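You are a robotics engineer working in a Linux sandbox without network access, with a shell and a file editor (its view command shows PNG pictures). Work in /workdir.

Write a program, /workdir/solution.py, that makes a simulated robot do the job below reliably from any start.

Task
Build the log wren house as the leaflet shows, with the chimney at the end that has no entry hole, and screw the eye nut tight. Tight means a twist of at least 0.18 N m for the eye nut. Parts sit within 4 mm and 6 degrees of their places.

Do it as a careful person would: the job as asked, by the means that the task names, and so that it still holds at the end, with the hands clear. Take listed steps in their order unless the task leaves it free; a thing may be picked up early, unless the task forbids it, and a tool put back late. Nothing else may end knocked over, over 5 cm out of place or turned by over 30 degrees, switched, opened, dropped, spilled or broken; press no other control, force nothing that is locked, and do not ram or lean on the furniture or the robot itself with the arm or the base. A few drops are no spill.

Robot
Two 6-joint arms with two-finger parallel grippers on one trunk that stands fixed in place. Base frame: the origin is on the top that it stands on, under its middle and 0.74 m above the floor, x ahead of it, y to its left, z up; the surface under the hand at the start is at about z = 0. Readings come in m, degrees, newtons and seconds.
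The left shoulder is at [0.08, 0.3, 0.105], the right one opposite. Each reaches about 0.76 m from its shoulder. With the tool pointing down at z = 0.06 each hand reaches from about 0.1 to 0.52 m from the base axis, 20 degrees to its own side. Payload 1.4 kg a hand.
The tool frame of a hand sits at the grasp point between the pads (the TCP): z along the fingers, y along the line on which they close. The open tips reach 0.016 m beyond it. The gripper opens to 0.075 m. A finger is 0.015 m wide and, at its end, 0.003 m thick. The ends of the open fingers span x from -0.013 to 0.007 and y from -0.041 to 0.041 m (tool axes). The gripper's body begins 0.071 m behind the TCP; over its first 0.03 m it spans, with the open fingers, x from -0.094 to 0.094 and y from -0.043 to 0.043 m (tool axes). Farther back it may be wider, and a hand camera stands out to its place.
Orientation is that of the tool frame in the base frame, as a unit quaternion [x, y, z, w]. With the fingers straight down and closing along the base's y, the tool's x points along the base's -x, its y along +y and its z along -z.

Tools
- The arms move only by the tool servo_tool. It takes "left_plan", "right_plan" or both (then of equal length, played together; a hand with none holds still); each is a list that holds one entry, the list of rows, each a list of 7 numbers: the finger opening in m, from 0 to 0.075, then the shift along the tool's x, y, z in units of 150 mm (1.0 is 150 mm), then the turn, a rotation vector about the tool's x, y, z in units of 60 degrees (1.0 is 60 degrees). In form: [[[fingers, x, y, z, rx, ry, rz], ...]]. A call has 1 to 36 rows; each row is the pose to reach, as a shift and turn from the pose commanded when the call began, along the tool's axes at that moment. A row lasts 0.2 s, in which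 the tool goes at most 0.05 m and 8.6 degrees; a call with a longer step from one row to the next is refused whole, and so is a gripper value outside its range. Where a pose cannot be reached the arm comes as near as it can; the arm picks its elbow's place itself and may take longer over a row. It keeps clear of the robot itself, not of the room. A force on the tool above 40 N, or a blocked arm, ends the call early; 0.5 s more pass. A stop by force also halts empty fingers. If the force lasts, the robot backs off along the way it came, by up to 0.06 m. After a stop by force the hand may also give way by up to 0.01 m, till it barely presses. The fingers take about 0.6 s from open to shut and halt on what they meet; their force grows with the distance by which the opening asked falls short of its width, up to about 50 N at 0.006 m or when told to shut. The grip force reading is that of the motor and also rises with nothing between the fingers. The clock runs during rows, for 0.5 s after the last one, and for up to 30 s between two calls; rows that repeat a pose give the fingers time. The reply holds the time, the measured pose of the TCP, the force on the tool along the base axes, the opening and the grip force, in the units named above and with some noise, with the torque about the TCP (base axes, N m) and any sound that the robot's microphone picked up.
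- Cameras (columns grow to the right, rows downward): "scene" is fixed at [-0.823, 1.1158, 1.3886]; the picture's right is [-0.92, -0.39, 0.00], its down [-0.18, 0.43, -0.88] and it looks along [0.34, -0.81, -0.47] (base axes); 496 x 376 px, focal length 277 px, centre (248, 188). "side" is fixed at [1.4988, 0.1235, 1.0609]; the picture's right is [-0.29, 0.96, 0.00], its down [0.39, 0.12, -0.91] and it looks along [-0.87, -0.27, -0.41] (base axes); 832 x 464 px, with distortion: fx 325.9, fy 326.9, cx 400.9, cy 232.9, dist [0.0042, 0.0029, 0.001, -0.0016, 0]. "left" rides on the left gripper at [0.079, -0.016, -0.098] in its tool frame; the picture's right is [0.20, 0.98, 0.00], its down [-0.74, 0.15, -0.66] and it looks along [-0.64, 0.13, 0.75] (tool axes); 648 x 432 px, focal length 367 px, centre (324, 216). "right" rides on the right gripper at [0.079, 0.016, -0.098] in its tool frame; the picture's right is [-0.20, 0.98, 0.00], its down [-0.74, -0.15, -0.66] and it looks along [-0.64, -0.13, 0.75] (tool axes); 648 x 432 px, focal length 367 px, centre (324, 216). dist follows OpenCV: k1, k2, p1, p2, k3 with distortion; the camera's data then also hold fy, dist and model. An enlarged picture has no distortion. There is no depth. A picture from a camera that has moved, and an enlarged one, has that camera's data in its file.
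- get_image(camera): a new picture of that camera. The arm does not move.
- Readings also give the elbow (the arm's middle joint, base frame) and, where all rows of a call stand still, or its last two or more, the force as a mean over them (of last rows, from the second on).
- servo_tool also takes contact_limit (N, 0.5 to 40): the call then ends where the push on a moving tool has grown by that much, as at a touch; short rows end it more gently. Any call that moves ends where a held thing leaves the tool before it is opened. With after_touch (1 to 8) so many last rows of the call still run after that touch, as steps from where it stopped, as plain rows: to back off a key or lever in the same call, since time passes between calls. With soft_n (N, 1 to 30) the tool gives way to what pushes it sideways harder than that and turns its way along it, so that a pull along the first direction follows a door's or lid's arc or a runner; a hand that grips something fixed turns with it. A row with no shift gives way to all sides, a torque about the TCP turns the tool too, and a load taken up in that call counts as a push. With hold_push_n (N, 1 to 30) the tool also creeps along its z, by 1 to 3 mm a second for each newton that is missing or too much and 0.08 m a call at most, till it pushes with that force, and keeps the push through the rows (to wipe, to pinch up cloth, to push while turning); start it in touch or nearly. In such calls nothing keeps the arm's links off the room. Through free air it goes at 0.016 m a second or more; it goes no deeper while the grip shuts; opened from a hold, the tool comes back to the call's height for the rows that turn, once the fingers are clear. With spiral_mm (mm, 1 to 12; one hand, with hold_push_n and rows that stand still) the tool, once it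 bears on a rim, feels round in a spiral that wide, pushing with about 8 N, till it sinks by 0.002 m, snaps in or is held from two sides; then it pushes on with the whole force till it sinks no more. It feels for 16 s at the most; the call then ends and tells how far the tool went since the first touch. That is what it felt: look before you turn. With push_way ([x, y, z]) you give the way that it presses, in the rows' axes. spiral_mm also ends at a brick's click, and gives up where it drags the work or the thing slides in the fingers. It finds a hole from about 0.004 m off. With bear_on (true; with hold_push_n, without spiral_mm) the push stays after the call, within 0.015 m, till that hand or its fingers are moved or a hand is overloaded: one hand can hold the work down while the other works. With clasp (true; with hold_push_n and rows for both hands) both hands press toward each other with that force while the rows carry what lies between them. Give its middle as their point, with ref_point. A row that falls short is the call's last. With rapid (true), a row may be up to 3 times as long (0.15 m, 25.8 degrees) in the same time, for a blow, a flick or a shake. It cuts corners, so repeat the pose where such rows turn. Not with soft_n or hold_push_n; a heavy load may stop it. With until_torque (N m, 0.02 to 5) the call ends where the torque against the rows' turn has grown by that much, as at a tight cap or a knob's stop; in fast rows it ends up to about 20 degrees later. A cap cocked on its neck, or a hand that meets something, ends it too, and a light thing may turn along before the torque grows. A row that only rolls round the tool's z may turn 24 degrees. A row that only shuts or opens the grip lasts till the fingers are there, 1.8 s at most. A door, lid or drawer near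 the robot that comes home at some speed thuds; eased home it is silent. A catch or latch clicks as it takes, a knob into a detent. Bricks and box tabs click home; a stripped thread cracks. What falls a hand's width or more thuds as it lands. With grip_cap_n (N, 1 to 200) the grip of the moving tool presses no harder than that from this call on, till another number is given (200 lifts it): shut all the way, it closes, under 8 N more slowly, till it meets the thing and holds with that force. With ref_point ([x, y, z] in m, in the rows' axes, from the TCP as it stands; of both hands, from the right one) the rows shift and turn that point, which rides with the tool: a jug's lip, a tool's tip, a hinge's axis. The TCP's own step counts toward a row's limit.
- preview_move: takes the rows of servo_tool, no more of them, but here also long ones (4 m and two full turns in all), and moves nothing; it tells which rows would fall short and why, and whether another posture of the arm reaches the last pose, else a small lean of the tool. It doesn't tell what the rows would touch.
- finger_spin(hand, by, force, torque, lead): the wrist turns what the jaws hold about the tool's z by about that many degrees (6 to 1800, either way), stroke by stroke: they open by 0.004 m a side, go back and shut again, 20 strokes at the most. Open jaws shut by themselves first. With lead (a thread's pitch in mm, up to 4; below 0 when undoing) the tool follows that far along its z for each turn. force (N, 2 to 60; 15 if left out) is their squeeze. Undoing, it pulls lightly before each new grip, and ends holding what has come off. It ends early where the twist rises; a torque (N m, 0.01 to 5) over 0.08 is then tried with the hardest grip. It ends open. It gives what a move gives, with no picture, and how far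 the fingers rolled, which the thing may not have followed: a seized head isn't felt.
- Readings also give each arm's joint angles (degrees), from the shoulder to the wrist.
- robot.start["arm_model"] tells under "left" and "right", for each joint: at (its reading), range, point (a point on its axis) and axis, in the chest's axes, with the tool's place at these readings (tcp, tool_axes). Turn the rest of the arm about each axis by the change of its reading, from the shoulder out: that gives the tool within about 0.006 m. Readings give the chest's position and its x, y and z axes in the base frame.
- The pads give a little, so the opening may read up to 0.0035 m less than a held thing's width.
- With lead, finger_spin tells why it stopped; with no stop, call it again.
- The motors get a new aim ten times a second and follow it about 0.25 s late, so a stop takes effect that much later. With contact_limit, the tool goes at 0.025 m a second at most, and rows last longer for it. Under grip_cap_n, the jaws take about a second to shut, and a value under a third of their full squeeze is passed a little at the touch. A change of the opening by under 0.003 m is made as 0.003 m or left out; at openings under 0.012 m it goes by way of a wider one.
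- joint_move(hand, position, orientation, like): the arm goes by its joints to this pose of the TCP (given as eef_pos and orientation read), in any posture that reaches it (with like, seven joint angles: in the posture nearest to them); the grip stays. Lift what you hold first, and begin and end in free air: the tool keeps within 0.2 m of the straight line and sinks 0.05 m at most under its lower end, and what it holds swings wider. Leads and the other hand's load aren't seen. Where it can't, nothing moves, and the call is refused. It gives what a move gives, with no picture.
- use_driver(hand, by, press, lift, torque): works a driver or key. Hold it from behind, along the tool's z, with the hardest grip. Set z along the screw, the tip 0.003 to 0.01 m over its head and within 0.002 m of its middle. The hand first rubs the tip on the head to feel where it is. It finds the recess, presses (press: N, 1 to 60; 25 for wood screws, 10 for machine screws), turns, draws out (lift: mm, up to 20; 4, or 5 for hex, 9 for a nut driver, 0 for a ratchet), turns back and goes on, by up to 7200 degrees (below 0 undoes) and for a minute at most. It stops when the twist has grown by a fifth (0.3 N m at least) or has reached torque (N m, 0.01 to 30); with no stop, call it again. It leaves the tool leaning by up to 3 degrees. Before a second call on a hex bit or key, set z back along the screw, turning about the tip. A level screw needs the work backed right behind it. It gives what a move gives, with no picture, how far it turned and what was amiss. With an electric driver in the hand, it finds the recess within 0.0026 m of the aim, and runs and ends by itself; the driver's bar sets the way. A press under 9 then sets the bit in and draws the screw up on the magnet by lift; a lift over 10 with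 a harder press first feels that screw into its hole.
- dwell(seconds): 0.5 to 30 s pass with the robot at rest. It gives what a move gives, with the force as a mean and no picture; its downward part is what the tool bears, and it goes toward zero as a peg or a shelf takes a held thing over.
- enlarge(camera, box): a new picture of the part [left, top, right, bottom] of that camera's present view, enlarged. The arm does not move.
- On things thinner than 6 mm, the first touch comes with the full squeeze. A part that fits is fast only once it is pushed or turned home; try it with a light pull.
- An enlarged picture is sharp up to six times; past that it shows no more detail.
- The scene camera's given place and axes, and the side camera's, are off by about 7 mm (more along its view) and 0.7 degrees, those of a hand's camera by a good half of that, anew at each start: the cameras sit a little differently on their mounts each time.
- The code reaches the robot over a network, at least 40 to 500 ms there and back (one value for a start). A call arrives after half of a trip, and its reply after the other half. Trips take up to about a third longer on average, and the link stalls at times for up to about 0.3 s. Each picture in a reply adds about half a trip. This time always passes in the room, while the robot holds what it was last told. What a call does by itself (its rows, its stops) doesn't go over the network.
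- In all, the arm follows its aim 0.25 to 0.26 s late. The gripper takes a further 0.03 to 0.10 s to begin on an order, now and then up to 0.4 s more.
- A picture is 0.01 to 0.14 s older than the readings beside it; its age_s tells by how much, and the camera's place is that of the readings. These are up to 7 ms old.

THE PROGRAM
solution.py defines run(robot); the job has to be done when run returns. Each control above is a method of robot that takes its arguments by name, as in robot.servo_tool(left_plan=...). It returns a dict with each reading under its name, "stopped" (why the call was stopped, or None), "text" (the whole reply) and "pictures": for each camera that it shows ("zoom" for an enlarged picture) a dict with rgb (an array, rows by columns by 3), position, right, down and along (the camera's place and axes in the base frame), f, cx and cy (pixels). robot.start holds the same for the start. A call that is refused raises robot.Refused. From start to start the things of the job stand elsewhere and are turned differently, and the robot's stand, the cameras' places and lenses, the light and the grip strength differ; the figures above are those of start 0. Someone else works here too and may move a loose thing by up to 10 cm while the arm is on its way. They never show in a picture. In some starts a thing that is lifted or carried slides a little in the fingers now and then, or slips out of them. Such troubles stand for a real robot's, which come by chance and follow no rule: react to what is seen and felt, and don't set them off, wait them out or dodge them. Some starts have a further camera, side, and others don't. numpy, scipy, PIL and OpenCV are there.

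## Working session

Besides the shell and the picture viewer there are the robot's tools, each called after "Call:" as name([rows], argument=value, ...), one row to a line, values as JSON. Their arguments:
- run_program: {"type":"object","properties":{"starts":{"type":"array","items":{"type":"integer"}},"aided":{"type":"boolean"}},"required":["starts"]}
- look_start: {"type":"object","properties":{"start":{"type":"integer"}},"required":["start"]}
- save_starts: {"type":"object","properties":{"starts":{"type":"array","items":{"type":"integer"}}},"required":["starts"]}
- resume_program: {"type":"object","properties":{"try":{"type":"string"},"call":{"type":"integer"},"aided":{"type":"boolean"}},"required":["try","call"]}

Start 0 reads:
clock: 0.0
left_eef_pos: [0.3995, 0.2969, 0.1304]
left_orientation: [-0.003, 1.0, -0.003, 0.003]
left_ft_force: [-1.2, 0.0, -0.3]
left_ft_torque: [-0.02, -0.01, -0.03]
left_grip_width: 0.0751
left_grip_force: 0.0
left_joint angles: [0.2, 24.8, 0.0, 72.9, 81.8, 89.6, 0.6]
left_elbow: [0.1913, 0.299, 0.3448]
right_eef_pos: [0.3996, -0.2969, 0.1308]
right_orientation: [0.004, 1.0, 0.003, 0.005]
right_ft_force: [-0.8, 0.1, -0.2]
right_ft_torque: [-0.01, 0.0, 0.0]
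right_grip_width: 0.0751
right_grip_force: 0.1
right_joint angles: [0.2, 24.7, 0.0, 72.9, 81.8, 89.7, 0.8]
right_elbow: [0.191, -0.299, 0.3449]
chest position: [-0.0, 0.0, 0.1052]
chest axes: [[1.0, 0.0, 0.0], [0.0, 1.0, 0.0], [0.0, 0.0, 1.0]]
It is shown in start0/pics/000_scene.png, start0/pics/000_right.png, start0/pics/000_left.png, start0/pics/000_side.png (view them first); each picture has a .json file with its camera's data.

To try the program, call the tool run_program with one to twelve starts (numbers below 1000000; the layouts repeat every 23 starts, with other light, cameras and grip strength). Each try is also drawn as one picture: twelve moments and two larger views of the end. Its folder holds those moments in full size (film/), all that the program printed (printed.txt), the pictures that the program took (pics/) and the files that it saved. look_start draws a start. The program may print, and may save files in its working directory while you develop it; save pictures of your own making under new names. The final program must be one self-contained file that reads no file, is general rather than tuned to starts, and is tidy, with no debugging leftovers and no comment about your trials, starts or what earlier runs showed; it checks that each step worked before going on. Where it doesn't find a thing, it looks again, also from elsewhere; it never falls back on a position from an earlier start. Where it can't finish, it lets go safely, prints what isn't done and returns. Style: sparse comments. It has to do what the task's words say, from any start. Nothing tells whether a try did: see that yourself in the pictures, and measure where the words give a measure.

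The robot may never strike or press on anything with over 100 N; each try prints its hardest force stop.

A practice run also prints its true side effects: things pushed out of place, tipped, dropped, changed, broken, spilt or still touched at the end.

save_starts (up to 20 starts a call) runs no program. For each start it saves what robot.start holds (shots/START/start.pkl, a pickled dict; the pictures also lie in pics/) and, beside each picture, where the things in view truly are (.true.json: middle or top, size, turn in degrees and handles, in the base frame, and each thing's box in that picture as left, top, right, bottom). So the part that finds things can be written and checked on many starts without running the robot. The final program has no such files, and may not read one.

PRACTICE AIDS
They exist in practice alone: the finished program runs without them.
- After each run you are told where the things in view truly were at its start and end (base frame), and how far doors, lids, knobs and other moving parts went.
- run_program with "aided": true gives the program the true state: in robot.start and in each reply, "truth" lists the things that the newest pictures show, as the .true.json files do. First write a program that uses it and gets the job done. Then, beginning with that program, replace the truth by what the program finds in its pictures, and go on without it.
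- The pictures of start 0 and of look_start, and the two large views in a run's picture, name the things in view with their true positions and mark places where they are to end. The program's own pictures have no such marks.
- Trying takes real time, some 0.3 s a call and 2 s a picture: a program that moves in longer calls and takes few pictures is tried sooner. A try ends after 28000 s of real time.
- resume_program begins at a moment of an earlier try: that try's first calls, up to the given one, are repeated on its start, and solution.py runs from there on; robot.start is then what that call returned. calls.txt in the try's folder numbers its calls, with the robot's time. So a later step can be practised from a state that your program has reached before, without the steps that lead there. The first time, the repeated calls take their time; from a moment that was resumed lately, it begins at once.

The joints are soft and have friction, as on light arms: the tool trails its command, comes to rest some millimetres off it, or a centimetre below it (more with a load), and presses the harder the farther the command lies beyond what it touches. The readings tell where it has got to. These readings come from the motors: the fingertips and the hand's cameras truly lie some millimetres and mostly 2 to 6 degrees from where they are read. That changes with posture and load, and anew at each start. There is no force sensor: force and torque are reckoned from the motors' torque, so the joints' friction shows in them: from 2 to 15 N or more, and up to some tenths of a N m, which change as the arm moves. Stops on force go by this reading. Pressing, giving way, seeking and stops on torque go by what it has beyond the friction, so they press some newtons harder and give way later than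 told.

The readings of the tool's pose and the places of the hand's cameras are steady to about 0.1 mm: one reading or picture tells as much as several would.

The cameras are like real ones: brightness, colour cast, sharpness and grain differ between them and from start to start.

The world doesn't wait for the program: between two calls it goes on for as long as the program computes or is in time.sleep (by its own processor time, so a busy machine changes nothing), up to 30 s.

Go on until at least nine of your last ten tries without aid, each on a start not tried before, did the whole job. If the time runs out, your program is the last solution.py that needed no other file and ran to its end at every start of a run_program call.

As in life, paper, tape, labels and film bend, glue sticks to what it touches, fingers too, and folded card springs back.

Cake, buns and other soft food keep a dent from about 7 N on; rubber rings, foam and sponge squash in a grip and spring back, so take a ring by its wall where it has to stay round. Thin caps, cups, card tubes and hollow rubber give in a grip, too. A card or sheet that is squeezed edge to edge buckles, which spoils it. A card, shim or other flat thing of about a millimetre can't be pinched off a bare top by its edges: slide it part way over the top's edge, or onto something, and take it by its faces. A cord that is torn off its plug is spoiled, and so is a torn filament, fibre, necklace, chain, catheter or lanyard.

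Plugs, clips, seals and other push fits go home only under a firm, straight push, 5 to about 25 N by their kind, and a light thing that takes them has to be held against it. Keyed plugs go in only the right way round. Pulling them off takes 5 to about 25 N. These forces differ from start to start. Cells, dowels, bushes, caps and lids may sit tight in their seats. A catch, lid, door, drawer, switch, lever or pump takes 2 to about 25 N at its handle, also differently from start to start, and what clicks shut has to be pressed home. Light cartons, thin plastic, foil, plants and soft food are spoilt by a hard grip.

```bash
cd /workdir; ls -laR . | head -50; cat start0/pics/*.json; nproc; free -g; python3 -c "import sys,cv2,scipy,numpy;print(sys.version,cv2.__version__,scipy.__version__,numpy.__version__)"
```

```text
.:
total 16
drwxr-xr-x  4 agent agent 4096 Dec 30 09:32 .
drwxr-xr-x 22 root  root  4096 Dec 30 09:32 ..
drwxr-xr-x  2 agent agent 4096 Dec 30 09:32 pics
drwxr-xr-x  3 agent agent 4096 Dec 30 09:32 start0

./pics:
total 8
drwxr-xr-x 2 agent agent 4096 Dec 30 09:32 .
drwxr-xr-x 4 agent agent 4096 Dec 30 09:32 ..

./start0:
total 12
drwxr-xr-x 3 agent agent 4096 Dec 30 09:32 .
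drwxr-xr-x 4 agent agent 4096 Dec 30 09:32 ..
drwxr-xr-x 2 agent agent 4096 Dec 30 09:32 pics

./start0/pics:
total 1724
drwxr-xr-x 2 agent agent   4096 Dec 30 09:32 .
drwxr-xr-x 3 agent agent   4096 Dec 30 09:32 ..
-rw-r--r-- 1 agent agent    195 Jan  1  1970 000_left.json
-rw-r--r-- 1 agent agent 355868 Jan  1  1970 000_left.png
-rw-r--r-- 1 agent agent    198 Jan  1  1970 000_right.json
-rw-r--r-- 1 agent agent 382121 Jan  1  1970 000_right.png
-rw-r--r-- 1 agent agent    198 Jan  1  1970 000_scene.json
-rw-r--r-- 1 agent agent 338193 Jan  1  1970 000_scene.png
-rw-r--r-- 1 agent agent    275 Jan  1  1970 000_side.json
-rw-r--r-- 1 agent agent 656668 Jan  1  1970 000_side.png
{"position": [0.3202, 0.2806, 0.2268], "right": [-0.21, 0.9777, -0.0088], "down": [0.731, 0.163, 0.6626], "along": [0.6492, 0.1327, -0.7489], "f": 366.9, "cx": 324.0, "cy": 216.0, "age_s": 0.076}{"position": [0.3198, -0.2817, 0.227], "right": [0.2106, 0.9776, 0.0079], "down": [0.7292, -0.1624, 0.6648], "along": [0.6511, -0.1343, -0.747], "f": 366.9, "cx": 324.0, "cy": 216.0, "age_s": 0.087}{"position": [-0.823, 1.1158, 1.3886], "right": [-0.9204, -0.3909, 0.0], "down": [-0.1842, 0.4337, -0.882], "along": [0.3448, -0.8119, -0.4712], "f": 277.3, "cx": 248.0, "cy": 188.0, "age_s": 0.074}{"position": [1.4988, 0.1235, 1.0609], "right": [-0.2931, 0.9561, 0.0], "down": [0.3925, 0.1203, -0.9118], "along": [-0.8718, -0.2672, -0.4105], "f": 325.9, "cx": 400.9, "cy": 232.9, "fy": 326.9, "dist": [0.0042, 0.0029, 0.001, -0.0016, 0], "model": "radial", "age_s": 0.102}2
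               total        used        free      shared  buff/cache   available
Mem:               3           0           3           0           0           3
Swap:              0           0           0
3.13.15 (main, Aug  5 2026, 12:25:43) [GCC 15.3.0] 4.12.0 1.16.1 2.3.5
```

View /workdir/start0/pics/000_scene.png

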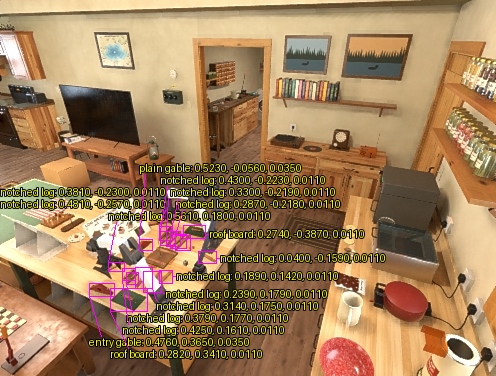

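View /workdir/start0/pics/000_right.png

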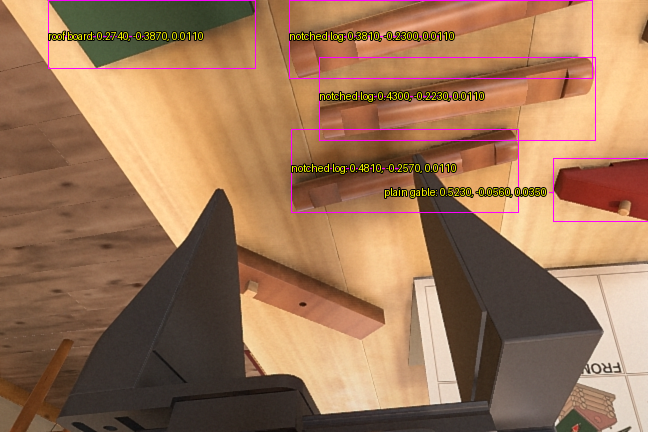

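View /workdir/start0/pics/000_left.png

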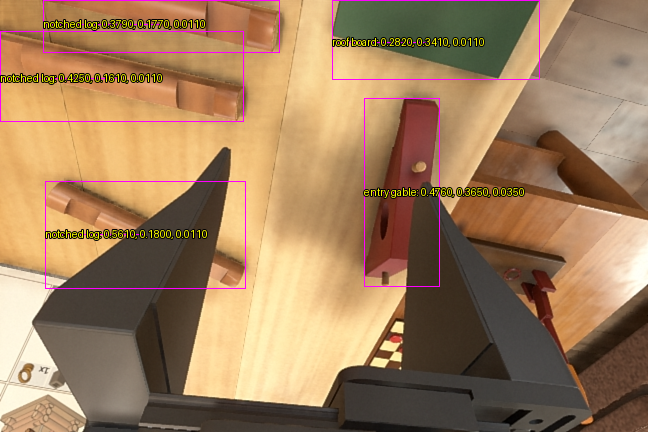

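View /workdir/start0/pics/000_side.png

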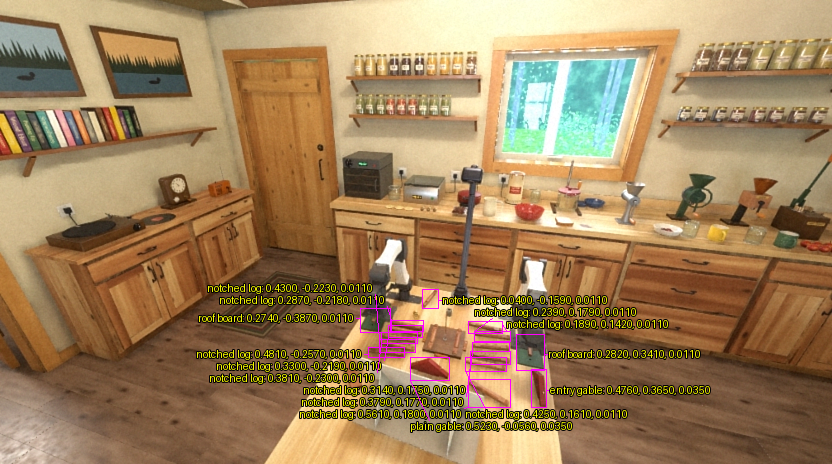

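Call:
save_starts(starts=[0,1,2,3,4,5,6,7,8,9,10,11,12,13,14,15,16,17,18,19])

```text
shots/0: start.pkl, pics/000_scene.true.json, pics/000_right.true.json, pics/000_left.true.json, pics/000_side.true.json
shots/1: start.pkl, pics/000_scene.true.json, pics/000_right.true.json, pics/000_left.true.json, pics/000_side.true.json
shots/2: start.pkl, pics/000_scene.true.json, pics/000_right.true.json, pics/000_left.true.json, pics/000_side.true.json
shots/3: start.pkl, pics/000_scene.true.json, pics/000_right.true.json, pics/000_left.true.json, pics/000_side.true.json
shots/4: start.pkl, pics/000_scene.true.json, pics/000_right.true.json, pics/000_left.true.json, pics/000_side.true.json
shots/5: start.pkl, pics/000_scene.true.json, pics/000_right.true.json, pics/000_left.true.json, pics/000_side.true.json
shots/6: start.pkl, pics/000_scene.true.json, pics/000_right.true.json, pics/000_left.true.json, pics/000_side.true.json
shots/7: start.pkl, pics/000_scene.true.json, pics/000_right.true.json, pics/000_left.true.json, pics/000_side.true.json
shots/8: start.pkl, pics/000_scene.true.json, pics/000_right.true.json, pics/000_left.true.json, pics/000_side.true.json
shots/9: start.pkl, pics/000_scene.true.json, pics/000_right.true.json, pics/000_left.true.json, pics/000_side.true.json
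shots/10: start.pkl, pics/000_scene.true.json, pics/000_right.true.json, pics/000_left.true.json, pics/000_side.true.json
shots/11: start.pkl, pics/000_scene.true.json, pics/000_right.true.json, pics/000_left.true.json, pics/000_side.true.json
shots/12: start.pkl, pics/000_scene.true.json, pics/000_right.true.json, pics/000_left.true.json, pics/000_side.true.json
shots/13: start.pkl, pics/000_scene.true.json, pics/000_right.true.json, pics/000_left.true.json, pics/000_side.true.json
shots/14: start.pkl, pics/000_scene.true.json, pics/000_right.true.json, pics/000_left.true.json, pics/000_side.true.json
shots/15: start.pkl, pics/000_scene.true.json, pics/000_right.true.json, pics/000_left.true.json, pics/000_side.true.json
shots/16: start.pkl, pics/000_scene.true.json, pics/000_right.true.json, pics/000_left.true.json, pics/000_side.true.json
shots/17: start.pkl, pics/000_scene.true.json, pics/000_right.true.json, pics/000_left.true.json, pics/000_side.true.json
shots/18: start.pkl, pics/000_scene.true.json, pics/000_right.true.json, pics/000_left.true.json, pics/000_side.true.json
shots/19: start.pkl, pics/000_scene.true.json, pics/000_right.true.json, pics/000_left.true.json, pics/000_side.true.json
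```

Call:
look_start(start=1)

```text
clock: 0.0
left_eef_pos: [0.3998, 0.2964, 0.1184]
left_orientation: [-0.004, 1.0, -0.005, 0.004]
left_ft_force: [0.4, -0.7, -0.3]
left_ft_torque: [0.02, 0.01, 0.01]
left_grip_width: 0.075
left_grip_force: 0.0
left_joint angles: [0.3, 24.6, 0.0, 76.0, 78.9, 89.4, 0.8]
left_elbow: [0.1901, 0.299, 0.345]
right_eef_pos: [0.3992, -0.2969, 0.1307]
right_orientation: [0.004, 1.0, 0.004, 0.004]
right_ft_force: [-1.2, 0.0, -0.9]
right_ft_torque: [0.01, 0.02, 0.0]
right_grip_width: 0.075
right_grip_force: 0.1
right_joint angles: [0.2, 24.9, 0.0, 72.8, 81.9, 89.5, 0.7]
right_elbow: [0.191, -0.2989, 0.3449]
chest position: [-0.0, -0.0001, 0.105]
chest axes: [[1.0, 0.0, 0.0], [0.0, 1.0, 0.0], [0.0, 0.0, 1.0]]
head pan, tilt: [1.9, 56.1]
pictures: runs/002_start1/pics/000_scene.png, runs/002_start1/pics/000_right.png, runs/002_start1/pics/000_left.png, runs/002_start1/pics/000_side.png
```

```bash
cd /workdir; ls -R shots/0 runs; cat shots/0/pics/000_scene.true.json; echo; echo; cat shots/0/pics/000_side.true.json; python3 -c "
import pickle
s=pickle.load(open('shots/0/start.pkl','rb'))
for k,v in s.items():
    if k=='pictures':
        for c,p in v.items(): print(c,{a:(b if a!='rgb' else b.shape) for a,b in p.items()})
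    else: print(k,repr(v))
"
```

```text
runs:
002_start1

runs/002_start1:
pics

runs/002_start1/pics:
000_left.json
000_left.png
000_right.json
000_right.png
000_scene.json
000_scene.png
000_side.json
000_side.png

shots/0:
pics
start.pkl

shots/0/pics:
000_left.json
000_left.png
000_left.true.json
000_right.json
000_right.png
000_right.true.json
000_scene.json
000_scene.png
000_scene.true.json
000_side.json
000_side.png
000_side.true.json
{"time_s": 0.0, "things": [{"name": "notched log", "centre": [0.189, 0.142, 0.011], "size": [0.16, 0.021, 0.022], "yaw": -93.0, "tilt": 0, "foot_top_z": [0.0, 0.022], "box": [159, 270, 172, 283]}, {"name": "notched log", "centre": [0.239, 0.179, 0.011], "size": [0.16, 0.021, 0.022], "yaw": -84.0, "tilt": 0, "foot_top_z": [0.0, 0.022], "box": [143, 271, 161, 292]}, {"name": "notched log", "centre": [0.314, 0.175, 0.011], "size": [0.16, 0.021, 0.022], "yaw": -80.0, "tilt": 0, "foot_top_z": [0.0, 0.022], "box": [135, 267, 152, 288]}, {"name": "notched log", "centre": [0.379, 0.177, 0.011], "size": [0.16, 0.021, 0.022], "yaw": -89.0, "tilt": 0, "foot_top_z": [0.0, 0.022], "box": [126, 272, 138, 284]}, {"name": "notched log", "centre": [0.04, -0.159, 0.011], "size": [0.16, 0.021, 0.022], "yaw": 167.0, "tilt": 0, "foot_top_z": [0.0, 0.022], "box": [198, 251, 216, 263]}, {"name": "notched log", "centre": [0.425, 0.161, 0.011], "size": [0.16, 0.021, 0.022], "yaw": -89.0, "tilt": 0, "foot_top_z": [0.0, 0.022], "box": [122, 268, 135, 280]}, {"name": "notched log", "centre": [0.561, 0.18, 0.011], "size": [0.16, 0.021, 0.022], "yaw": -112.0, "tilt": 0, "foot_top_z": [0.0, 0.022], "box": [108, 262, 124, 271]}, {"name": "notched log", "centre": [0.287, -0.218, 0.011], "size": [0.16, 0.021, 0.022], "yaw": -91.0, "tilt": 0, "foot_top_z": [0.0, 0.022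], "box": [175, 235, 190, 250]}, {"name": "notched log", "centre": [0.481, -0.257, 0.011], "size": [0.16, 0.021, 0.022], "yaw": -84.0, "tilt": 0, "foot_top_z": [0.0, 0.022], "box": [159, 226, 172, 240]}, {"name": "notched log", "centre": [0.33, -0.219, 0.011], "size": [0.16, 0.021, 0.022], "yaw": -91.0, "tilt": 0, "foot_top_z": [0.0, 0.022], "box": [170, 234, 186, 248]}, {"name": "notched log", "centre": [0.381, -0.23, 0.011], "size": [0.16, 0.021, 0.022], "yaw": -87.0, "tilt": 0, "foot_top_z": [0.0, 0.022], "box": [166, 231, 180, 246]}, {"name": "notched log", "centre": [0.43, -0.223, 0.011], "size": [0.16, 0.021, 0.022], "yaw": -90.0, "tilt": 0, "foot_top_z": [0.0, 0.022], "box": [160, 231, 175, 245]}, {"name": "entry gable", "centre": [0.476, 0.365, 0.035], "size": [0.16, 0.021, 0.069], "yaw": 8.0, "tilt": 0, "foot_top_z": [0.0, 0.069], "box": [89, 283, 114, 296]}, {"name": "plain gable", "centre": [0.523, -0.056, 0.035], "size": [0.16, 0.021, 0.069], "yaw": 87.0, "tilt": 0, "foot_top_z": [0.0, 0.069], "box": [139, 239, 152, 250]}, {"name": "roof board", "centre": [0.282, 0.341, 0.011], "size": [0.105, 0.18, 0.021], "yaw": -90.0, "tilt": 0, "foot_top_z": [0.0, 0.021], "box": [110, 288, 147, 311]}, {"name": "roof board", "centre": [0.274, -0.387, 0.011], "size": [0.105, 0.18, 0.021], "yaw": -85.0, "tilt": 0, "foot_top_z": [0.0, 0.021], "box": [183, 225, 205, 238]}]}

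{"time_s": 0.0, "things": [{"name": "notched log", "centre": [0.189, 0.142, 0.011], "size": [0.16, 0.021, 0.022], "yaw": -93.0, "tilt": 0, "foot_top_z": [0.0, 0.022], "box": [468, 321, 502, 333]}, {"name": "notched log", "centre": [0.239, 0.179, 0.011], "size": [0.16, 0.021, 0.022], "yaw": -84.0, "tilt": 0, "foot_top_z": [0.0, 0.022], "box": [474, 331, 510, 341]}, {"name": "notched log", "centre": [0.314, 0.175, 0.011], "size": [0.16, 0.021, 0.022], "yaw": -80.0, "tilt": 0, "foot_top_z": [0.0, 0.022], "box": [472, 342, 509, 351]}, {"name": "notched log", "centre": [0.379, 0.177, 0.011], "size": [0.16, 0.021, 0.022], "yaw": -89.0, "tilt": 0, "foot_top_z": [0.0, 0.022], "box": [470, 351, 510, 364]}, {"name": "notched log", "centre": [0.04, -0.159, 0.011], "size": [0.16, 0.021, 0.022], "yaw": 167.0, "tilt": 0, "foot_top_z": [0.0, 0.022], "box": [422, 289, 438, 308]}, {"name": "notched log", "centre": [0.425, 0.161, 0.011], "size": [0.16, 0.021, 0.022], "yaw": -89.0, "tilt": 0, "foot_top_z": [0.0, 0.022], "box": [465, 357, 506, 371]}, {"name": "notched log", "centre": [0.561, 0.18, 0.011], "size": [0.16, 0.021, 0.022], "yaw": -112.0, "tilt": 0, "foot_top_z": [0.0, 0.022], "box": [468, 379, 510, 407]}, {"name": "notched log", "centre": [0.287, -0.218, 0.011], "size": [0.16, 0.021, 0.022], "yaw": -91.0, "tilt": 0, "foot_top_z": [0.0, 0.022], "box": [391, 320, 423, 331]}, {"name": "notched log", "centre": [0.481, -0.257, 0.011], "size": [0.16, 0.021, 0.022], "yaw": -84.0, "tilt": 0, "foot_top_z": [0.0, 0.022], "box": [368, 347, 404, 357]}, {"name": "notched log", "centre": [0.33, -0.219, 0.011], "size": [0.16, 0.021, 0.022], "yaw": -91.0, "tilt": 0, "foot_top_z": [0.0, 0.022], "box": [388, 325, 422, 337]}, {"name": "notched log", "centre": [0.381, -0.23, 0.011], "size": [0.16,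 0.021, 0.022], "yaw": -87.0, "tilt": 0, "foot_top_z": [0.0, 0.022], "box": [381, 332, 417, 343]}, {"name": "notched log", "centre": [0.43, -0.223, 0.011], "size": [0.16, 0.021, 0.022], "yaw": -90.0, "tilt": 0, "foot_top_z": [0.0, 0.022], "box": [379, 339, 415, 352]}, {"name": "entry gable", "centre": [0.476, 0.365, 0.035], "size": [0.16, 0.021, 0.069], "yaw": 8.0, "tilt": 0, "foot_top_z": [0.0, 0.069], "box": [531, 369, 546, 407]}, {"name": "plain gable", "centre": [0.523, -0.056, 0.035], "size": [0.16, 0.021, 0.069], "yaw": 87.0, "tilt": 0, "foot_top_z": [0.0, 0.069], "box": [410, 357, 449, 380]}, {"name": "roof board", "centre": [0.282, 0.341, 0.011], "size": [0.105, 0.18, 0.021], "yaw": -90.0, "tilt": 0, "foot_top_z": [0.0, 0.021], "box": [516, 334, 544, 370]}, {"name": "roof board", "centre": [0.274, -0.387, 0.011], "size": [0.105, 0.18, 0.021], "yaw": -85.0, "tilt": 0, "foot_top_z": [0.0, 0.021], "box": [360, 308, 390, 332]}]}stopped None
text 'clock: 0.0\nleft_eef_pos: [0.3995, 0.2969, 0.1304]\nleft_orientation: [-0.003, 1.0, -0.003, 0.003]\nleft_ft_force: [-1.2, 0.0, -0.3]\nleft_ft_torque: [-0.02, -0.01, -0.03]\nleft_grip_width: 0.0751\nleft_grip_force: 0.0\nleft_joint angles: [0.2, 24.8, 0.0, 72.9, 81.8, 89.6, 0.6]\nleft_elbow: [0.1913, 0.299, 0.3448]\nright_eef_pos: [0.3996, -0.2969, 0.1308]\nright_orientation: [0.004, 1.0, 0.003, 0.005]\nright_ft_force: [-0.8, 0.1, -0.2]\nright_ft_torque: [-0.01, 0.0, 0.0]\nright_grip_width: 0.0751\nright_grip_force: 0.1\nright_joint angles: [0.2, 24.7, 0.0, 72.9, 81.8, 89.7, 0.8]\nright_elbow: [0.191, -0.299, 0.3449]\nchest position: [-0.0, 0.0, 0.1052]\nchest axes: [[1.0, 0.0, 0.0], [0.0, 1.0, 0.0], [0.0, 0.0, 1.0]]'
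clock 0.0
left_eef_pos [0.3995, 0.2969, 0.1304]
left_orientation [-0.003, 1.0, -0.003, 0.003]
left_ft_force [-1.2, 0.0, -0.3]
left_ft_torque [-0.02, -0.01, -0.03]
left_grip_width 0.0751
left_grip_force 0.0
left_joint angles [0.2, 24.8, 0.0, 72.9, 81.8, 89.6, 0.6]
left_elbow [0.1913, 0.299, 0.3448]
right_eef_pos [0.3996, -0.2969, 0.1308]
right_orientation [0.004, 1.0, 0.003, 0.005]
right_ft_force [-0.8, 0.1, -0.2]
right_ft_torque [-0.01, 0.0, 0.0]
right_grip_width 0.0751
right_grip_force 0.1
right_joint angles [0.2, 24.7, 0.0, 72.9, 81.8, 89.7, 0.8]
right_elbow [0.191, -0.299, 0.3449]
chest position [-0.0, 0.0, 0.1052]
chest axes [[1.0, 0.0, 0.0], [0.0, 1.0, 0.0], [0.0, 0.0, 1.0]]
scene {'position': array([-0.823 ,  1.1158,  1.3886]), 'right': array([-0.9204, -0.3909,  0.    ]), 'down': array([-0.1842,  0.4337, -0.882 ]), 'along': array([ 0.3448, -0.8119, -0.4712]), 'f': 277.3, 'cx': 248.0, 'cy': 188.0, 'age_s': 0.074, 'rgb': (376, 496, 3)}
right {'position': array([ 0.3198, -0.2817,  0.227 ]), 'right': array([0.2106, 0.9776, 0.0079]), 'down': array([ 0.7292, -0.1624,  0.6648]), 'along': array([ 0.6511, -0.1343, -0.747 ]), 'f': 366.9, 'cx': 324.0, 'cy': 216.0, 'age_s': 0.087, 'rgb': (432, 648, 3)}
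left {'position': array([0.3202, 0.2806, 0.2268]), 'right': array([-0.21  ,  0.9777, -0.0088]), 'down': array([0.731 , 0.163 , 0.6626]), 'along': array([ 0.6492,  0.1327, -0.7489]), 'f': 366.9, 'cx': 324.0, 'cy': 216.0, 'age_s': 0.076, 'rgb': (432, 648, 3)}
side {'position': array([1.4988, 0.1235, 1.0609]), 'right': array([-0.2931,  0.9561,  0.    ]), 'down': array([ 0.3925,  0.1203, -0.9118]), 'along': array([-0.8718, -0.2672, -0.4105]), 'f': 325.9, 'cx': 400.9, 'cy': 232.9, 'fy': 326.9, 'dist': array([ 0.0042,  0.0029,  0.001 , -0.0016,  0.    ]), 'model': 'radial', 'age_s': 0.102, 'rgb': (464, 832, 3)}
arm_model {'left': {'at': [0.23, 24.84, 0.0, 72.93, 81.81, 89.56, 0.6], 'range': [[-148.0, 173.0], [-88.0, 118.0], [0.0, 0.0], [2.0, 175.0], [-88.0, 88.0], [2.0, 178.0], [-118.0, 118.0]], 'point': [[0.06, 0.3, -0.0409], [0.08, 0.2999, 0.0], [0.08, 0.2999, 0.0], [0.1909, 0.2995, 0.2396], [0.4418, 0.2984, 0.2659], [0.4818, 0.2983, 0.1922], [0.4426, 0.2982, 0.1566]], 'axis': [[0.0, 0.0, -1.0], [0.004, 1.0, 0.0], [0.0, 0.0, 0.0], [0.004, 1.0, 0.0], [0.004, 1.0, 0.0], [1.0, -0.004, 0.0073], [-0.0073, 0.0076, 0.9999]], 'slides': [False, False, False, False, False, False, False], 'tcp': [0.3995, 0.2969, 0.0253], 'tool_axes': [[-1.0, -0.0064, -0.0072], [-0.0063, 1.0, -0.0077], [0.0073, -0.0076, -0.9999]]}, 'right': {'at': [0.25, 24.75, 0.0, 72.93, 81.76, 89.71, 0.76], 'range': [[-148.0, 173.0], [-88.0, 118.0], [0.0, 0.0], [2.0, 175.0], [-88.0, 88.0], [2.0, 178.0], [-118.0, 118.0]], 'point': [[0.06, -0.3, -0.0409], [0.08, -0.2999, 0.0], [0.08, -0.2999, 0.0], [0.1905, -0.2994, 0.2398], [0.4413, -0.2983, 0.2665], [0.4816, -0.2982, 0.1929], [0.4424, -0.2982, 0.1573]], 'axis': [[0.0, 0.0, 1.0], [-0.0043, 1.0, 0.0], [0.0, 0.0, 0.0], [-0.0043, 1.0, 0.0], [-0.0043, 1.0, 0.0], [-0.9999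, -0.0043, -0.01], [0.0099, 0.0051, -0.9999]], 'slides': [False, False, False, False, False, False, False], 'tcp': [0.3997, -0.2971, 0.0258], 'tool_axes': [[-0.9999, 0.0089, -0.0099], [0.0088, 0.9999, 0.0052], [0.0099, 0.0051, -0.9999]]}}
```

View /workdir/runs/002_start1/pics/000_side.png

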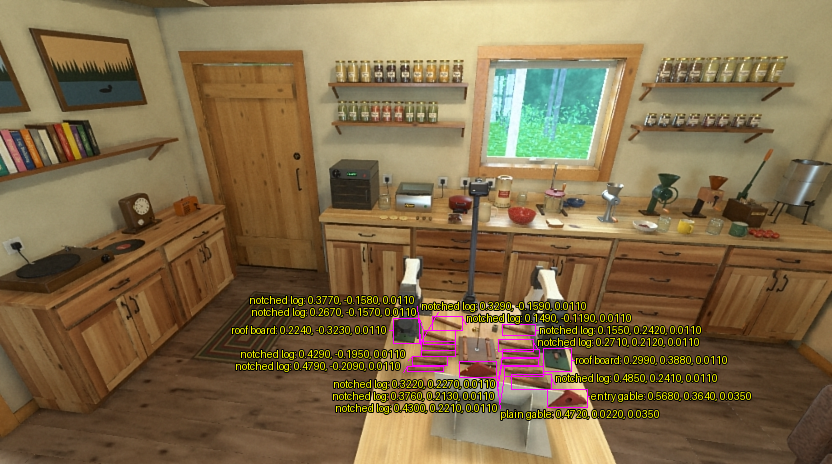

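```bash
cd /workdir; python3 -c "
import pickle,json,glob
for i in range(20):
    s=pickle.load(open(f'shots/{i}/start.pkl','rb'))
    print(i,[k for k in s if k not in ('text','stopped') and not k.startswith('left_') and not k.startswith('right_')], s['left_eef_pos'], s['right_eef_pos'], s['chest position'])
    for c,p in s.items():
        if isinstance(p,dict) and 'rgb' in p: print('   ',c,p['rgb'].shape,p['position'],p['f'],p.get('dist'))
    if 'pictures' in s:
      for c,p in s['pictures'].items(): print('   ',c,p['rgb'].shape,p['position'],p['f'],p.get('dist'))
"
```

```text
0 ['clock', 'chest position', 'chest axes', 'pictures', 'arm_model'] [0.3995, 0.2969, 0.1304] [0.3996, -0.2969, 0.1308] [-0.0, 0.0, 0.1052]
    scene (376, 496, 3) [-0.823   1.1158  1.3886] 277.3 None
    right (432, 648, 3) [ 0.3198 -0.2817  0.227 ] 366.9 None
    left (432, 648, 3) [0.3202 0.2806 0.2268] 366.9 None
    side (464, 832, 3) [1.4988 0.1235 1.0609] 325.9 [ 0.0042  0.0029  0.001  -0.0016  0.    ]
1 ['clock', 'chest position', 'chest axes', 'head pan, tilt', 'pictures', 'arm_model'] [0.3998, 0.2964, 0.1184] [0.3992, -0.2969, 0.1307] [-0.0, -0.0001, 0.105]
    scene (376, 496, 3) [-0.0846  0.0025  0.6264] 249.9 None
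    right (432, 648, 3) [ 0.3188 -0.2802  0.2272] 366.9 None
    left (432, 648, 3) [0.3202 0.28   0.2147] 366.9 None
    side (464, 832, 3) [ 1.6364 -0.1437  1.198 ] 346.0 [ 0.0042  0.0029  0.001  -0.0016  0.    ]
2 ['clock', 'chest position', 'chest axes', 'head pan, tilt', 'pictures', 'arm_model'] [0.3993, 0.297, 0.1149] [0.3997, -0.2966, 0.1305] [-0.0001, -0.0001, 0.1047]
    scene (376, 496, 3) [-0.0878 -0.006   0.6233] 231.4 None
    right (432, 648, 3) [ 0.3206 -0.2795  0.2274] 366.9 None
    left (432, 648, 3) [0.3203 0.281  0.2115] 366.9 None
    side (464, 832, 3) [ 1.5646 -0.0692  1.296 ] 330.8 [ 0.0042  0.0029  0.001  -0.0016  0.    ]
3 ['clock', 'chest position', 'chest axes', 'head pan, tilt', 'pictures', 'arm_model'] [0.3997, 0.2963, 0.1212] [0.3991, -0.2965, 0.1309] [0.0, -0.0002, 0.1051]
    scene (376, 496, 3) [-0.092   0.0073  0.6193] 223.5 None
    right (432, 648, 3) [ 0.32   -0.282   0.2273] 366.9 None
    left (432, 648, 3) [0.3205 0.2799 0.2174] 366.9 None
    side (464, 832, 3) [0.7454 0.8284 1.4319] 228.0 [ 0.0042  0.0029  0.001  -0.0016  0.    ]
4 ['clock', 'chest position', 'chest axes', 'head pan, tilt', 'pictures', 'arm_model'] [0.3995, 0.2969, 0.1292] [0.3995, -0.2971, 0.1306] [-0.0, -0.0001, 0.1051]
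    scene (376, 496, 3) [-0.0876  0.      0.6231] 201.6 None
    right (432, 648, 3) [ 0.3191 -0.2803  0.2272] 366.9 None
    left (432, 648, 3) [0.3194 0.2805 0.2254] 366.9 None
    side (464, 832, 3) [1.1676 0.4977 1.2531] 251.3 [ 0.0042  0.0029  0.001  -0.0016  0.    ]
5 ['clock', 'chest position', 'chest axes', 'pictures', 'arm_model'] [0.3995, 0.2964, 0.1299] [0.3995, -0.2969, 0.1305] [0.0, -0.0, 0.105]
    scene (376, 496, 3) [-0.2306  1.1136  1.3123] 254.0 None
    right (432, 648, 3) [ 0.3213 -0.2807  0.2275] 366.9 None
    left (432, 648, 3) [0.3205 0.2806 0.2266] 366.9 None
    side (464, 832, 3) [1.2986 0.3007 1.3127] 271.2 [ 0.0042  0.0029  0.001  -0.0016  0.    ]
6 ['clock', 'chest position', 'chest axes', 'pictures', 'arm_model'] [0.3994, 0.2959, 0.1225] [0.3999, -0.2967, 0.1305] [-0.0, 0.0001, 0.105]
    scene (376, 496, 3) [ 1.5949 -0.2082  1.2413] 285.8 None
    right (432, 648, 3) [ 0.322  -0.2811  0.227 ] 366.9 None
    left (432, 648, 3) [0.3205 0.2802 0.2187] 366.9 None
    side (464, 832, 3) [-0.5186  1.8904  1.4178] 501.9 [ 0.0042  0.0029  0.001  -0.0016  0.    ]
7 ['clock', 'chest position', 'chest axes', 'head pan, tilt', 'pictures', 'arm_model'] [0.3992, 0.2964, 0.13] [0.3998, -0.2967, 0.1308] [-0.0, -0.0, 0.105]
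    scene (376, 496, 3) [-0.0938 -0.0063  0.6175] 199.6 None
    right (432, 648, 3) [ 0.3193 -0.2799  0.2272] 366.9 None
    left (432, 648, 3) [0.3197 0.2805 0.2262] 366.9 None
    side (464, 832, 3) [-0.4193  1.1734  1.3186] 314.3 [ 0.0042  0.0029  0.001  -0.0016  0.    ]
8 ['clock', 'chest position', 'chest axes', 'head pan, tilt', 'pictures', 'arm_model'] [0.3994, 0.2967, 0.131] [0.3993, -0.2969, 0.1307] [0.0001, 0.0, 0.1049]
    scene (376, 496, 3) [-0.0888  0.0111  0.6228] 225.6 None
    right (432, 648, 3) [ 0.32   -0.2795  0.2276] 366.9 None
    left (432, 648, 3) [0.3202 0.2807 0.2278] 366.9 None
    side (464, 832, 3) [1.0908 0.5188 1.5671] 235.0 [ 0.0042  0.0029  0.001  -0.0016  0.    ]
9 ['clock', 'chest position', 'chest axes', 'pictures', 'arm_model'] [0.399, 0.296, 0.1307] [0.3998, -0.2966, 0.131] [0.0, -0.0002, 0.105]
    scene (376, 496, 3) [1.3003 0.2843 1.2977] 210.9 None
    right (432, 648, 3) [ 0.3196 -0.2794  0.2273] 366.9 None
    left (432, 648, 3) [0.3194 0.2803 0.2267] 366.9 None
    side (464, 832, 3) [-1.0578  1.0066  1.5416] 363.7 [ 0.0042  0.0029  0.001  -0.0016  0.    ]
10 ['clock', 'chest position', 'chest axes', 'pictures', 'arm_model'] [0.3995, 0.2958, 0.1169] [0.3995, -0.2968, 0.1307] [0.0001, 0.0, 0.105]
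    scene (376, 496, 3) [-0.8578  1.1438  1.2958] 277.5 None
    right (432, 648, 3) [ 0.3186 -0.2799  0.2269] 366.9 None
    left (432, 648, 3) [0.3199 0.2794 0.213 ] 366.9 None
    side (464, 832, 3) [1.7344 0.3166 1.3851] 361.2 [ 0.0042  0.0029  0.001  -0.0016  0.    ]
11 ['clock', 'chest position', 'chest axes', 'pictures', 'arm_model'] [0.4, 0.2968, 0.1301] [0.3998, -0.2972, 0.1307] [0.0001, -0.0001, 0.105]
    scene (376, 496, 3) [0.7906 0.5604 1.5984] 209.6 None
    right (432, 648, 3) [ 0.3194 -0.2815  0.2271] 366.9 None
    left (432, 648, 3) [0.3205 0.2804 0.2264] 366.9 None
    side (464, 832, 3) [-0.8011  0.9838  1.599 ] 322.0 [ 0.0042  0.0029  0.001  -0.0016  0.    ]
12 ['clock', 'chest position', 'chest axes', 'pictures', 'arm_model'] [0.3999, 0.2966, 0.1172] [0.3998, -0.297, 0.1306] [-0.0002, -0.0, 0.1049]
    scene (376, 496, 3) [-0.1892  1.1412  1.2571] 248.8 None
    right (432, 648, 3) [ 0.3206 -0.2793  0.2273] 366.9 None
    left (432, 648, 3) [0.3203 0.2809 0.2137] 366.9 None
    side (464, 832, 3) [1.3237 0.2913 1.1308] 275.0 [ 0.0042  0.0029  0.001  -0.0016  0.    ]
13 ['clock', 'chest position', 'chest axes', 'head pan, tilt', 'pictures', 'arm_model'] [0.3997, 0.2964, 0.1301] [0.4001, -0.2973, 0.1304] [0.0001, 0.0001, 0.1051]
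    scene (376, 496, 3) [-0.0871  0.0025  0.6238] 235.9 None
    right (432, 648, 3) [ 0.3197 -0.2806  0.227 ] 366.9 None
    left (432, 648, 3) [0.3203 0.2802 0.2268] 366.9 None
    side (464, 832, 3) [ 1.6051 -1.7164  1.5571] 404.1 [ 0.0042  0.0029  0.001  -0.0016  0.    ]
14 ['clock', 'chest position', 'chest axes', 'head pan, tilt', 'pictures', 'arm_model'] [0.3991, 0.2965, 0.1301] [0.3995, -0.2967, 0.1307] [-0.0, -0.0002, 0.105]
    scene (376, 496, 3) [-0.084   0.0049  0.6272] 198.1 None
    right (432, 648, 3) [ 0.3201 -0.2796  0.2275] 366.9 None
    left (432, 648, 3) [0.3199 0.2807 0.2269] 366.9 None
    side (464, 832, 3) [ 1.5029 -0.168   1.5638] 280.9 [ 0.0042  0.0029  0.001  -0.0016  0.    ]
15 ['clock', 'chest position', 'chest axes', 'pictures', 'arm_model'] [0.3995, 0.2968, 0.13] [0.3998, -0.2967, 0.1308] [-0.0001, -0.0001, 0.1049]
    scene (376, 496, 3) [-0.8173  1.2011  1.5015] 279.4 None
    right (432, 648, 3) [ 0.3208 -0.2813  0.2276] 366.9 None
    left (432, 648, 3) [0.3206 0.2806 0.2266] 366.9 None
    side (464, 832, 3) [ 1.6787 -0.6876  1.5016] 357.7 [ 0.0042  0.0029  0.001  -0.0016  0.    ]
16 ['clock', 'chest position', 'chest axes', 'pictures', 'arm_model'] [0.3995, 0.2968, 0.1303] [0.3994, -0.2968, 0.1311] [-0.0, -0.0001, 0.1049]
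    scene (376, 496, 3) [-0.0684  1.1327  1.4956] 241.6 None
    right (432, 648, 3) [ 0.3216 -0.2801  0.2275] 366.9 None
    left (432, 648, 3) [0.3206 0.2809 0.2268] 366.9 None
    side (464, 832, 3) [1.3693 0.1722 1.4952] 247.5 [ 0.0042  0.0029  0.001  -0.0016  0.    ]
17 ['clock', 'chest position', 'chest axes', 'pictures', 'arm_model'] [0.3996, 0.2967, 0.1292] [0.3994, -0.2966, 0.1302] [0.0002, 0.0, 0.105]
    scene (376, 496, 3) [-0.705   1.0945  1.5329] 268.1 None
    right (432, 648, 3) [ 0.3205 -0.2819  0.2273] 366.9 None
    left (432, 648, 3) [0.3204 0.2802 0.2256] 366.9 None
    side (464, 832, 3) [ 1.4295 -0.0734  1.5326] 280.8 [ 0.0042  0.0029  0.001  -0.0016  0.    ]
18 ['clock', 'chest position', 'chest axes', 'pictures', 'arm_model'] [0.4, 0.2965, 0.1129] [0.3995, -0.2965, 0.1308] [0.0, -0.0001, 0.1051]
    scene (376, 496, 3) [1.3514 0.3374 1.0556] 230.5 None
    right (432, 648, 3) [ 0.3219 -0.2799  0.2274] 366.9 None
    left (432, 648, 3) [0.3207 0.2806 0.2089] 366.9 None
    side (464, 832, 3) [-1.0879  1.1126  1.2609] 396.9 [ 0.0042  0.0029  0.001  -0.0016  0.    ]
19 ['clock', 'chest position', 'chest axes', 'pictures', 'arm_model'] [0.3994, 0.2963, 0.1304] [0.3995, -0.2967, 0.1306] [0.0001, 0.0001, 0.105]
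    scene (376, 496, 3) [-0.1886  1.1588  1.3234] 250.4 None
    right (432, 648, 3) [ 0.3212 -0.2812  0.2274] 366.9 None
    left (432, 648, 3) [0.3208 0.2802 0.2269] 366.9 None
    side (464, 832, 3) [-1.0844  1.1492  1.0978] 404.9 [ 0.0042  0.0029  0.001  -0.0016  0.    ]
```

```bash
cd /workdir; python3 -c "
import pickle,json,glob
for i in range(20):
    T={}
    for f in glob.glob(f'shots/{i}/pics/*.true.json'):
        for t in json.load(open(f))['things']:
            T[(t['name'],tuple(t['centre']))]=t
    print('start',i,len(T))
    for k in sorted(T):
        t=T[k]
        if i<3 or t['name']!='notched log': print('   ',t['name'],t['centre'],t['size'],t['yaw'],t['tilt'],{a:b for a,b in t.items() if a not in('name','centre','size','yaw','tilt','box','foot_top_z')})
"
```

```text
start 0 16
    entry gable [0.476, 0.365, 0.035] [0.16, 0.021, 0.069] 8.0 0 {}
    notched log [0.04, -0.159, 0.011] [0.16, 0.021, 0.022] 167.0 0 {}
    notched log [0.189, 0.142, 0.011] [0.16, 0.021, 0.022] -93.0 0 {}
    notched log [0.239, 0.179, 0.011] [0.16, 0.021, 0.022] -84.0 0 {}
    notched log [0.287, -0.218, 0.011] [0.16, 0.021, 0.022] -91.0 0 {}
    notched log [0.314, 0.175, 0.011] [0.16, 0.021, 0.022] -80.0 0 {}
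    notched log [0.33, -0.219, 0.011] [0.16, 0.021, 0.022] -91.0 0 {}
    notched log [0.379, 0.177, 0.011] [0.16, 0.021, 0.022] -89.0 0 {}
    notched log [0.381, -0.23, 0.011] [0.16, 0.021, 0.022] -87.0 0 {}
    notched log [0.425, 0.161, 0.011] [0.16, 0.021, 0.022] -89.0 0 {}
    notched log [0.43, -0.223, 0.011] [0.16, 0.021, 0.022] -90.0 0 {}
    notched log [0.481, -0.257, 0.011] [0.16, 0.021, 0.022] -84.0 0 {}
    notched log [0.561, 0.18, 0.011] [0.16, 0.021, 0.022] -112.0 0 {}
    plain gable [0.523, -0.056, 0.035] [0.16, 0.021, 0.069] 87.0 0 {}
    roof board [0.274, -0.387, 0.011] [0.105, 0.18, 0.021] -85.0 0 {}
    roof board [0.282, 0.341, 0.011] [0.105, 0.18, 0.021] -90.0 0 {}
start 1 16
    entry gable [0.568, 0.364, 0.035] [0.16, 0.021, 0.069] -78.0 0 {}
    notched log [0.149, -0.119, 0.011] [0.16, 0.021, 0.022] 66.0 0 {}
    notched log [0.155, 0.242, 0.011] [0.16, 0.021, 0.022] -105.0 0 {}
    notched log [0.267, -0.157, 0.011] [0.16, 0.021, 0.022] -107.0 0 {}
    notched log [0.271, 0.212, 0.011] [0.16, 0.021, 0.022] -100.0 0 {}
    notched log [0.322, 0.227, 0.011] [0.16, 0.021, 0.022] -90.0 0 {}
    notched log [0.329, -0.159, 0.011] [0.16, 0.021, 0.022] -91.0 0 {}
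    notched log [0.376, 0.213, 0.011] [0.16, 0.021, 0.022] -86.0 0 {}
    notched log [0.377, -0.158, 0.011] [0.16, 0.021, 0.022] -84.0 0 {}
    notched log [0.429, -0.195, 0.011] [0.16, 0.021, 0.022] -89.0 0 {}
    notched log [0.43, 0.221, 0.011] [0.16, 0.021, 0.022] -91.0 0 {}
    notched log [0.479, -0.209, 0.011] [0.16, 0.021, 0.022] -82.0 0 {}
    notched log [0.485, 0.241, 0.011] [0.16, 0.021, 0.022] -101.0 0 {}
    plain gable [0.472, 0.022, 0.035] [0.16, 0.021, 0.069] -76.0 0 {}
    roof board [0.224, -0.323, 0.011] [0.105, 0.18, 0.021] 87.0 0 {}
    roof board [0.299, 0.388, 0.011] [0.105, 0.18, 0.021] -95.0 0 {}
start 2 16
    entry gable [0.528, 0.283, 0.035] [0.16, 0.021, 0.069] 64.0 0 {}
    notched log [0.099, -0.14, 0.011] [0.16, 0.021, 0.022] -20.0 0 {}
    notched log [0.163, 0.134, 0.011] [0.16, 0.021, 0.022] 90.0 0 {}
    notched log [0.207, -0.283, 0.011] [0.16, 0.021, 0.022] 81.0 0 {}
    notched log [0.207, 0.133, 0.011] [0.16, 0.021, 0.022] -86.0 0 {}
    notched log [0.28, 0.175, 0.011] [0.16, 0.021, 0.022] -109.0 0 {}
    notched log [0.308, -0.215, 0.011] [0.16, 0.021, 0.022] -90.0 0 {}
    notched log [0.353, 0.168, 0.011] [0.16, 0.021, 0.022] -89.0 0 {}
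    notched log [0.374, -0.207, 0.011] [0.16, 0.021, 0.022] -94.0 0 {}
    notched log [0.419, 0.16, 0.011] [0.16, 0.021, 0.022] -96.0 0 {}
    notched log [0.421, -0.223, 0.011] [0.16, 0.021, 0.022] -88.0 0 {}
    notched log [0.494, -0.161, 0.011] [0.16, 0.021, 0.022] -101.0 0 {}
    notched log [0.516, 0.02, 0.011] [0.16, 0.021, 0.022] 96.0 0 {}
    plain gable [0.588, 0.103, 0.035] [0.16, 0.021, 0.069] 78.0 0 {}
    roof board [0.373, 0.326, 0.011] [0.105, 0.18, 0.021] -90.0 0 {}
    roof board [0.385, -0.387, 0.011] [0.105, 0.18, 0.021] -86.0 0 {}
start 3 16
    entry gable [0.491, 0.45, 0.035] [0.16, 0.021, 0.069] 13.0 0 {}
    plain gable [0.457, 0.085, 0.035] [0.16, 0.021, 0.069] 83.0 0 {}
    roof board [0.271, 0.43, 0.011] [0.105, 0.18, 0.021] -94.0 0 {}
    roof board [0.319, -0.28, 0.011] [0.105, 0.18, 0.021] -93.0 0 {}
start 4 16
    entry gable [0.611, 0.298, 0.035] [0.16, 0.021, 0.069] -78.0 0 {}
    plain gable [0.505, -0.005, 0.035] [0.16, 0.021, 0.069] -77.0 0 {}
    roof board [0.22, 0.341, 0.011] [0.105, 0.18, 0.021] 89.0 0 {}
    roof board [0.301, -0.387, 0.011] [0.105, 0.18, 0.021] -85.0 0 {}
start 5 16
    entry gable [0.607, 0.232, 0.035] [0.16, 0.021, 0.069] -50.0 0 {}
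    plain gable [0.5, -0.089, 0.035] [0.16, 0.021, 0.069] 98.0 0 {}
    roof board [0.298, 0.285, 0.011] [0.105, 0.18, 0.021] -86.0 0 {}
    roof board [0.318, -0.447, 0.011] [0.105, 0.18, 0.021] -89.0 0 {}
start 6 16
    entry gable [0.53, 0.056, 0.035] [0.16, 0.021, 0.069] 88.0 0 {}
    plain gable [0.481, -0.026, 0.035] [0.16, 0.021, 0.069] -86.0 0 {}
    roof board [0.317, -0.378, 0.011] [0.105, 0.18, 0.021] -91.0 0 {}
    roof board [0.386, 0.323, 0.011] [0.105, 0.18, 0.021] -89.0 0 {}
start 7 16
    entry gable [0.449, 0.323, 0.035] [0.16, 0.021, 0.069] -4.0 0 {}
    plain gable [0.636, -0.263, 0.035] [0.16, 0.021, 0.069] 176.0 0 {}
    roof board [0.239, 0.338, 0.011] [0.105, 0.18, 0.021] 79.0 0 {}
    roof board [0.368, -0.386, 0.011] [0.105, 0.18, 0.021] 88.0 0 {}
start 8 16
    entry gable [0.586, 0.368, 0.035] [0.16, 0.021, 0.069] 98.0 0 {}
    plain gable [0.515, 0.031, 0.035] [0.16, 0.021, 0.069] -48.0 0 {}
    roof board [0.275, 0.387, 0.011] [0.105, 0.18, 0.021] -90.0 0 {}
    roof board [0.295, -0.321, 0.011] [0.105, 0.18, 0.021] -90.0 0 {}
start 9 16
    entry gable [0.575, 0.301, 0.035] [0.16, 0.021, 0.069] -171.0 0 {}
    plain gable [0.479, -0.018, 0.035] [0.16, 0.021, 0.069] -104.0 0 {}
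    roof board [0.319, 0.326, 0.011] [0.105, 0.18, 0.021] -91.0 0 {}
    roof board [0.352, -0.379, 0.011] [0.105, 0.18, 0.021] -86.0 0 {}
start 10 16
    entry gable [0.61, 0.254, 0.035] [0.16, 0.021, 0.069] 169.0 0 {}
    plain gable [0.496, -0.053, 0.035] [0.16, 0.021, 0.069] -84.0 0 {}
    roof board [0.268, -0.391, 0.011] [0.105, 0.18, 0.021] -88.0 0 {}
    roof board [0.269, 0.34, 0.011] [0.105, 0.18, 0.021] -93.0 0 {}
start 11 16
    entry gable [0.509, -0.059, 0.035] [0.16, 0.021, 0.069] 88.0 0 {}
    plain gable [0.427, -0.068, 0.035] [0.16, 0.021, 0.069] -111.0 0 {}
    roof board [0.214, -0.439, 0.011] [0.105, 0.18, 0.021] -85.0 0 {}
    roof board [0.223, 0.272, 0.011] [0.105, 0.18, 0.021] -91.0 0 {}
start 12 16
    entry gable [0.552, 0.331, 0.035] [0.16, 0.021, 0.069] -150.0 0 {}
    plain gable [0.475, -0.029, 0.035] [0.16, 0.021, 0.069] 108.0 0 {}
    roof board [0.315, -0.389, 0.011] [0.105, 0.18, 0.021] -91.0 0 {}
    roof board [0.368, 0.329, 0.011] [0.105, 0.18, 0.021] -93.0 0 {}
start 13 16
    entry gable [0.632, 0.353, 0.035] [0.16, 0.021, 0.069] -41.0 0 {}
    plain gable [0.547, 0.008, 0.035] [0.16, 0.021, 0.069] 83.0 0 {}
    roof board [0.239, 0.371, 0.011] [0.105, 0.18, 0.021] -89.0 0 {}
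    roof board [0.254, -0.337, 0.011] [0.105, 0.18, 0.021] -93.0 0 {}
start 14 16
    entry gable [0.616, 0.289, 0.035] [0.16, 0.021, 0.069] 86.0 0 {}
    plain gable [0.508, -0.024, 0.035] [0.16, 0.021, 0.069] -92.0 0 {}
    roof board [0.292, 0.338, 0.011] [0.105, 0.18, 0.021] -90.0 0 {}
    roof board [0.348, -0.374, 0.011] [0.105, 0.18, 0.021] -88.0 0 {}
start 15 16
    entry gable [0.627, 0.347, 0.035] [0.16, 0.021, 0.069] 80.0 0 {}
    plain gable [0.46, 0.055, 0.035] [0.16, 0.021, 0.069] 100.0 0 {}
    roof board [0.314, 0.435, 0.011] [0.105, 0.18, 0.021] -93.0 0 {}
    roof board [0.333, -0.277, 0.011] [0.105, 0.18, 0.021] -88.0 0 {}
start 16 16
    entry gable [0.585, 0.362, 0.035] [0.16, 0.021, 0.069] -176.0 0 {}
    plain gable [0.461, -0.013, 0.035] [0.16, 0.021, 0.069] -80.0 0 {}
    roof board [0.325, -0.385, 0.011] [0.105, 0.18, 0.021] -91.0 0 {}
    roof board [0.375, 0.336, 0.011] [0.105, 0.18, 0.021] -94.0 0 {}
start 17 16
    entry gable [0.568, 0.26, 0.035] [0.16, 0.021, 0.069] 65.0 0 {}
    plain gable [0.471, -0.005, 0.035] [0.16, 0.021, 0.069] -91.0 0 {}
    roof board [0.261, -0.374, 0.011] [0.105, 0.18, 0.021] -89.0 0 {}
    roof board [0.381, 0.335, 0.011] [0.105, 0.18, 0.021] -82.0 0 {}
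start 18 16
    entry gable [0.591, 0.307, 0.035] [0.16, 0.021, 0.069] -179.0 0 {}
    plain gable [0.47, -0.027, 0.035] [0.16, 0.021, 0.069] -88.0 0 {}
    roof board [0.33, -0.38, 0.011] [0.105, 0.18, 0.021] -92.0 0 {}
    roof board [0.361, 0.336, 0.011] [0.105, 0.18, 0.021] -94.0 0 {}
start 19 16
    entry gable [0.618, 0.288, 0.035] [0.16, 0.021, 0.069] -176.0 0 {}
    plain gable [0.526, -0.222, 0.035] [0.16, 0.021, 0.069] -91.0 0 {}
    roof board [0.25, -0.39, 0.011] [0.105, 0.18, 0.021] 101.0 0 {}
    roof board [0.272, 0.344, 0.011] [0.105, 0.18, 0.021] -88.0 0 {}
```

```bash
cd /workdir; mkdir -p v; python3 -c "
from PIL import Image
ims=[Image.open(f'shots/{i}/pics/000_scene.png') for i in (1,2,3,4)]
W=Image.new('RGB',(496*4,376*4))
for k,im in enumerate(ims): W.paste(im.resize((992,752),Image.LANCZOS),((k%2)*992,(k//2)*752))
W.save('v/a.png')
"
```

```text
(no output)
```

View /workdir/v/a.png

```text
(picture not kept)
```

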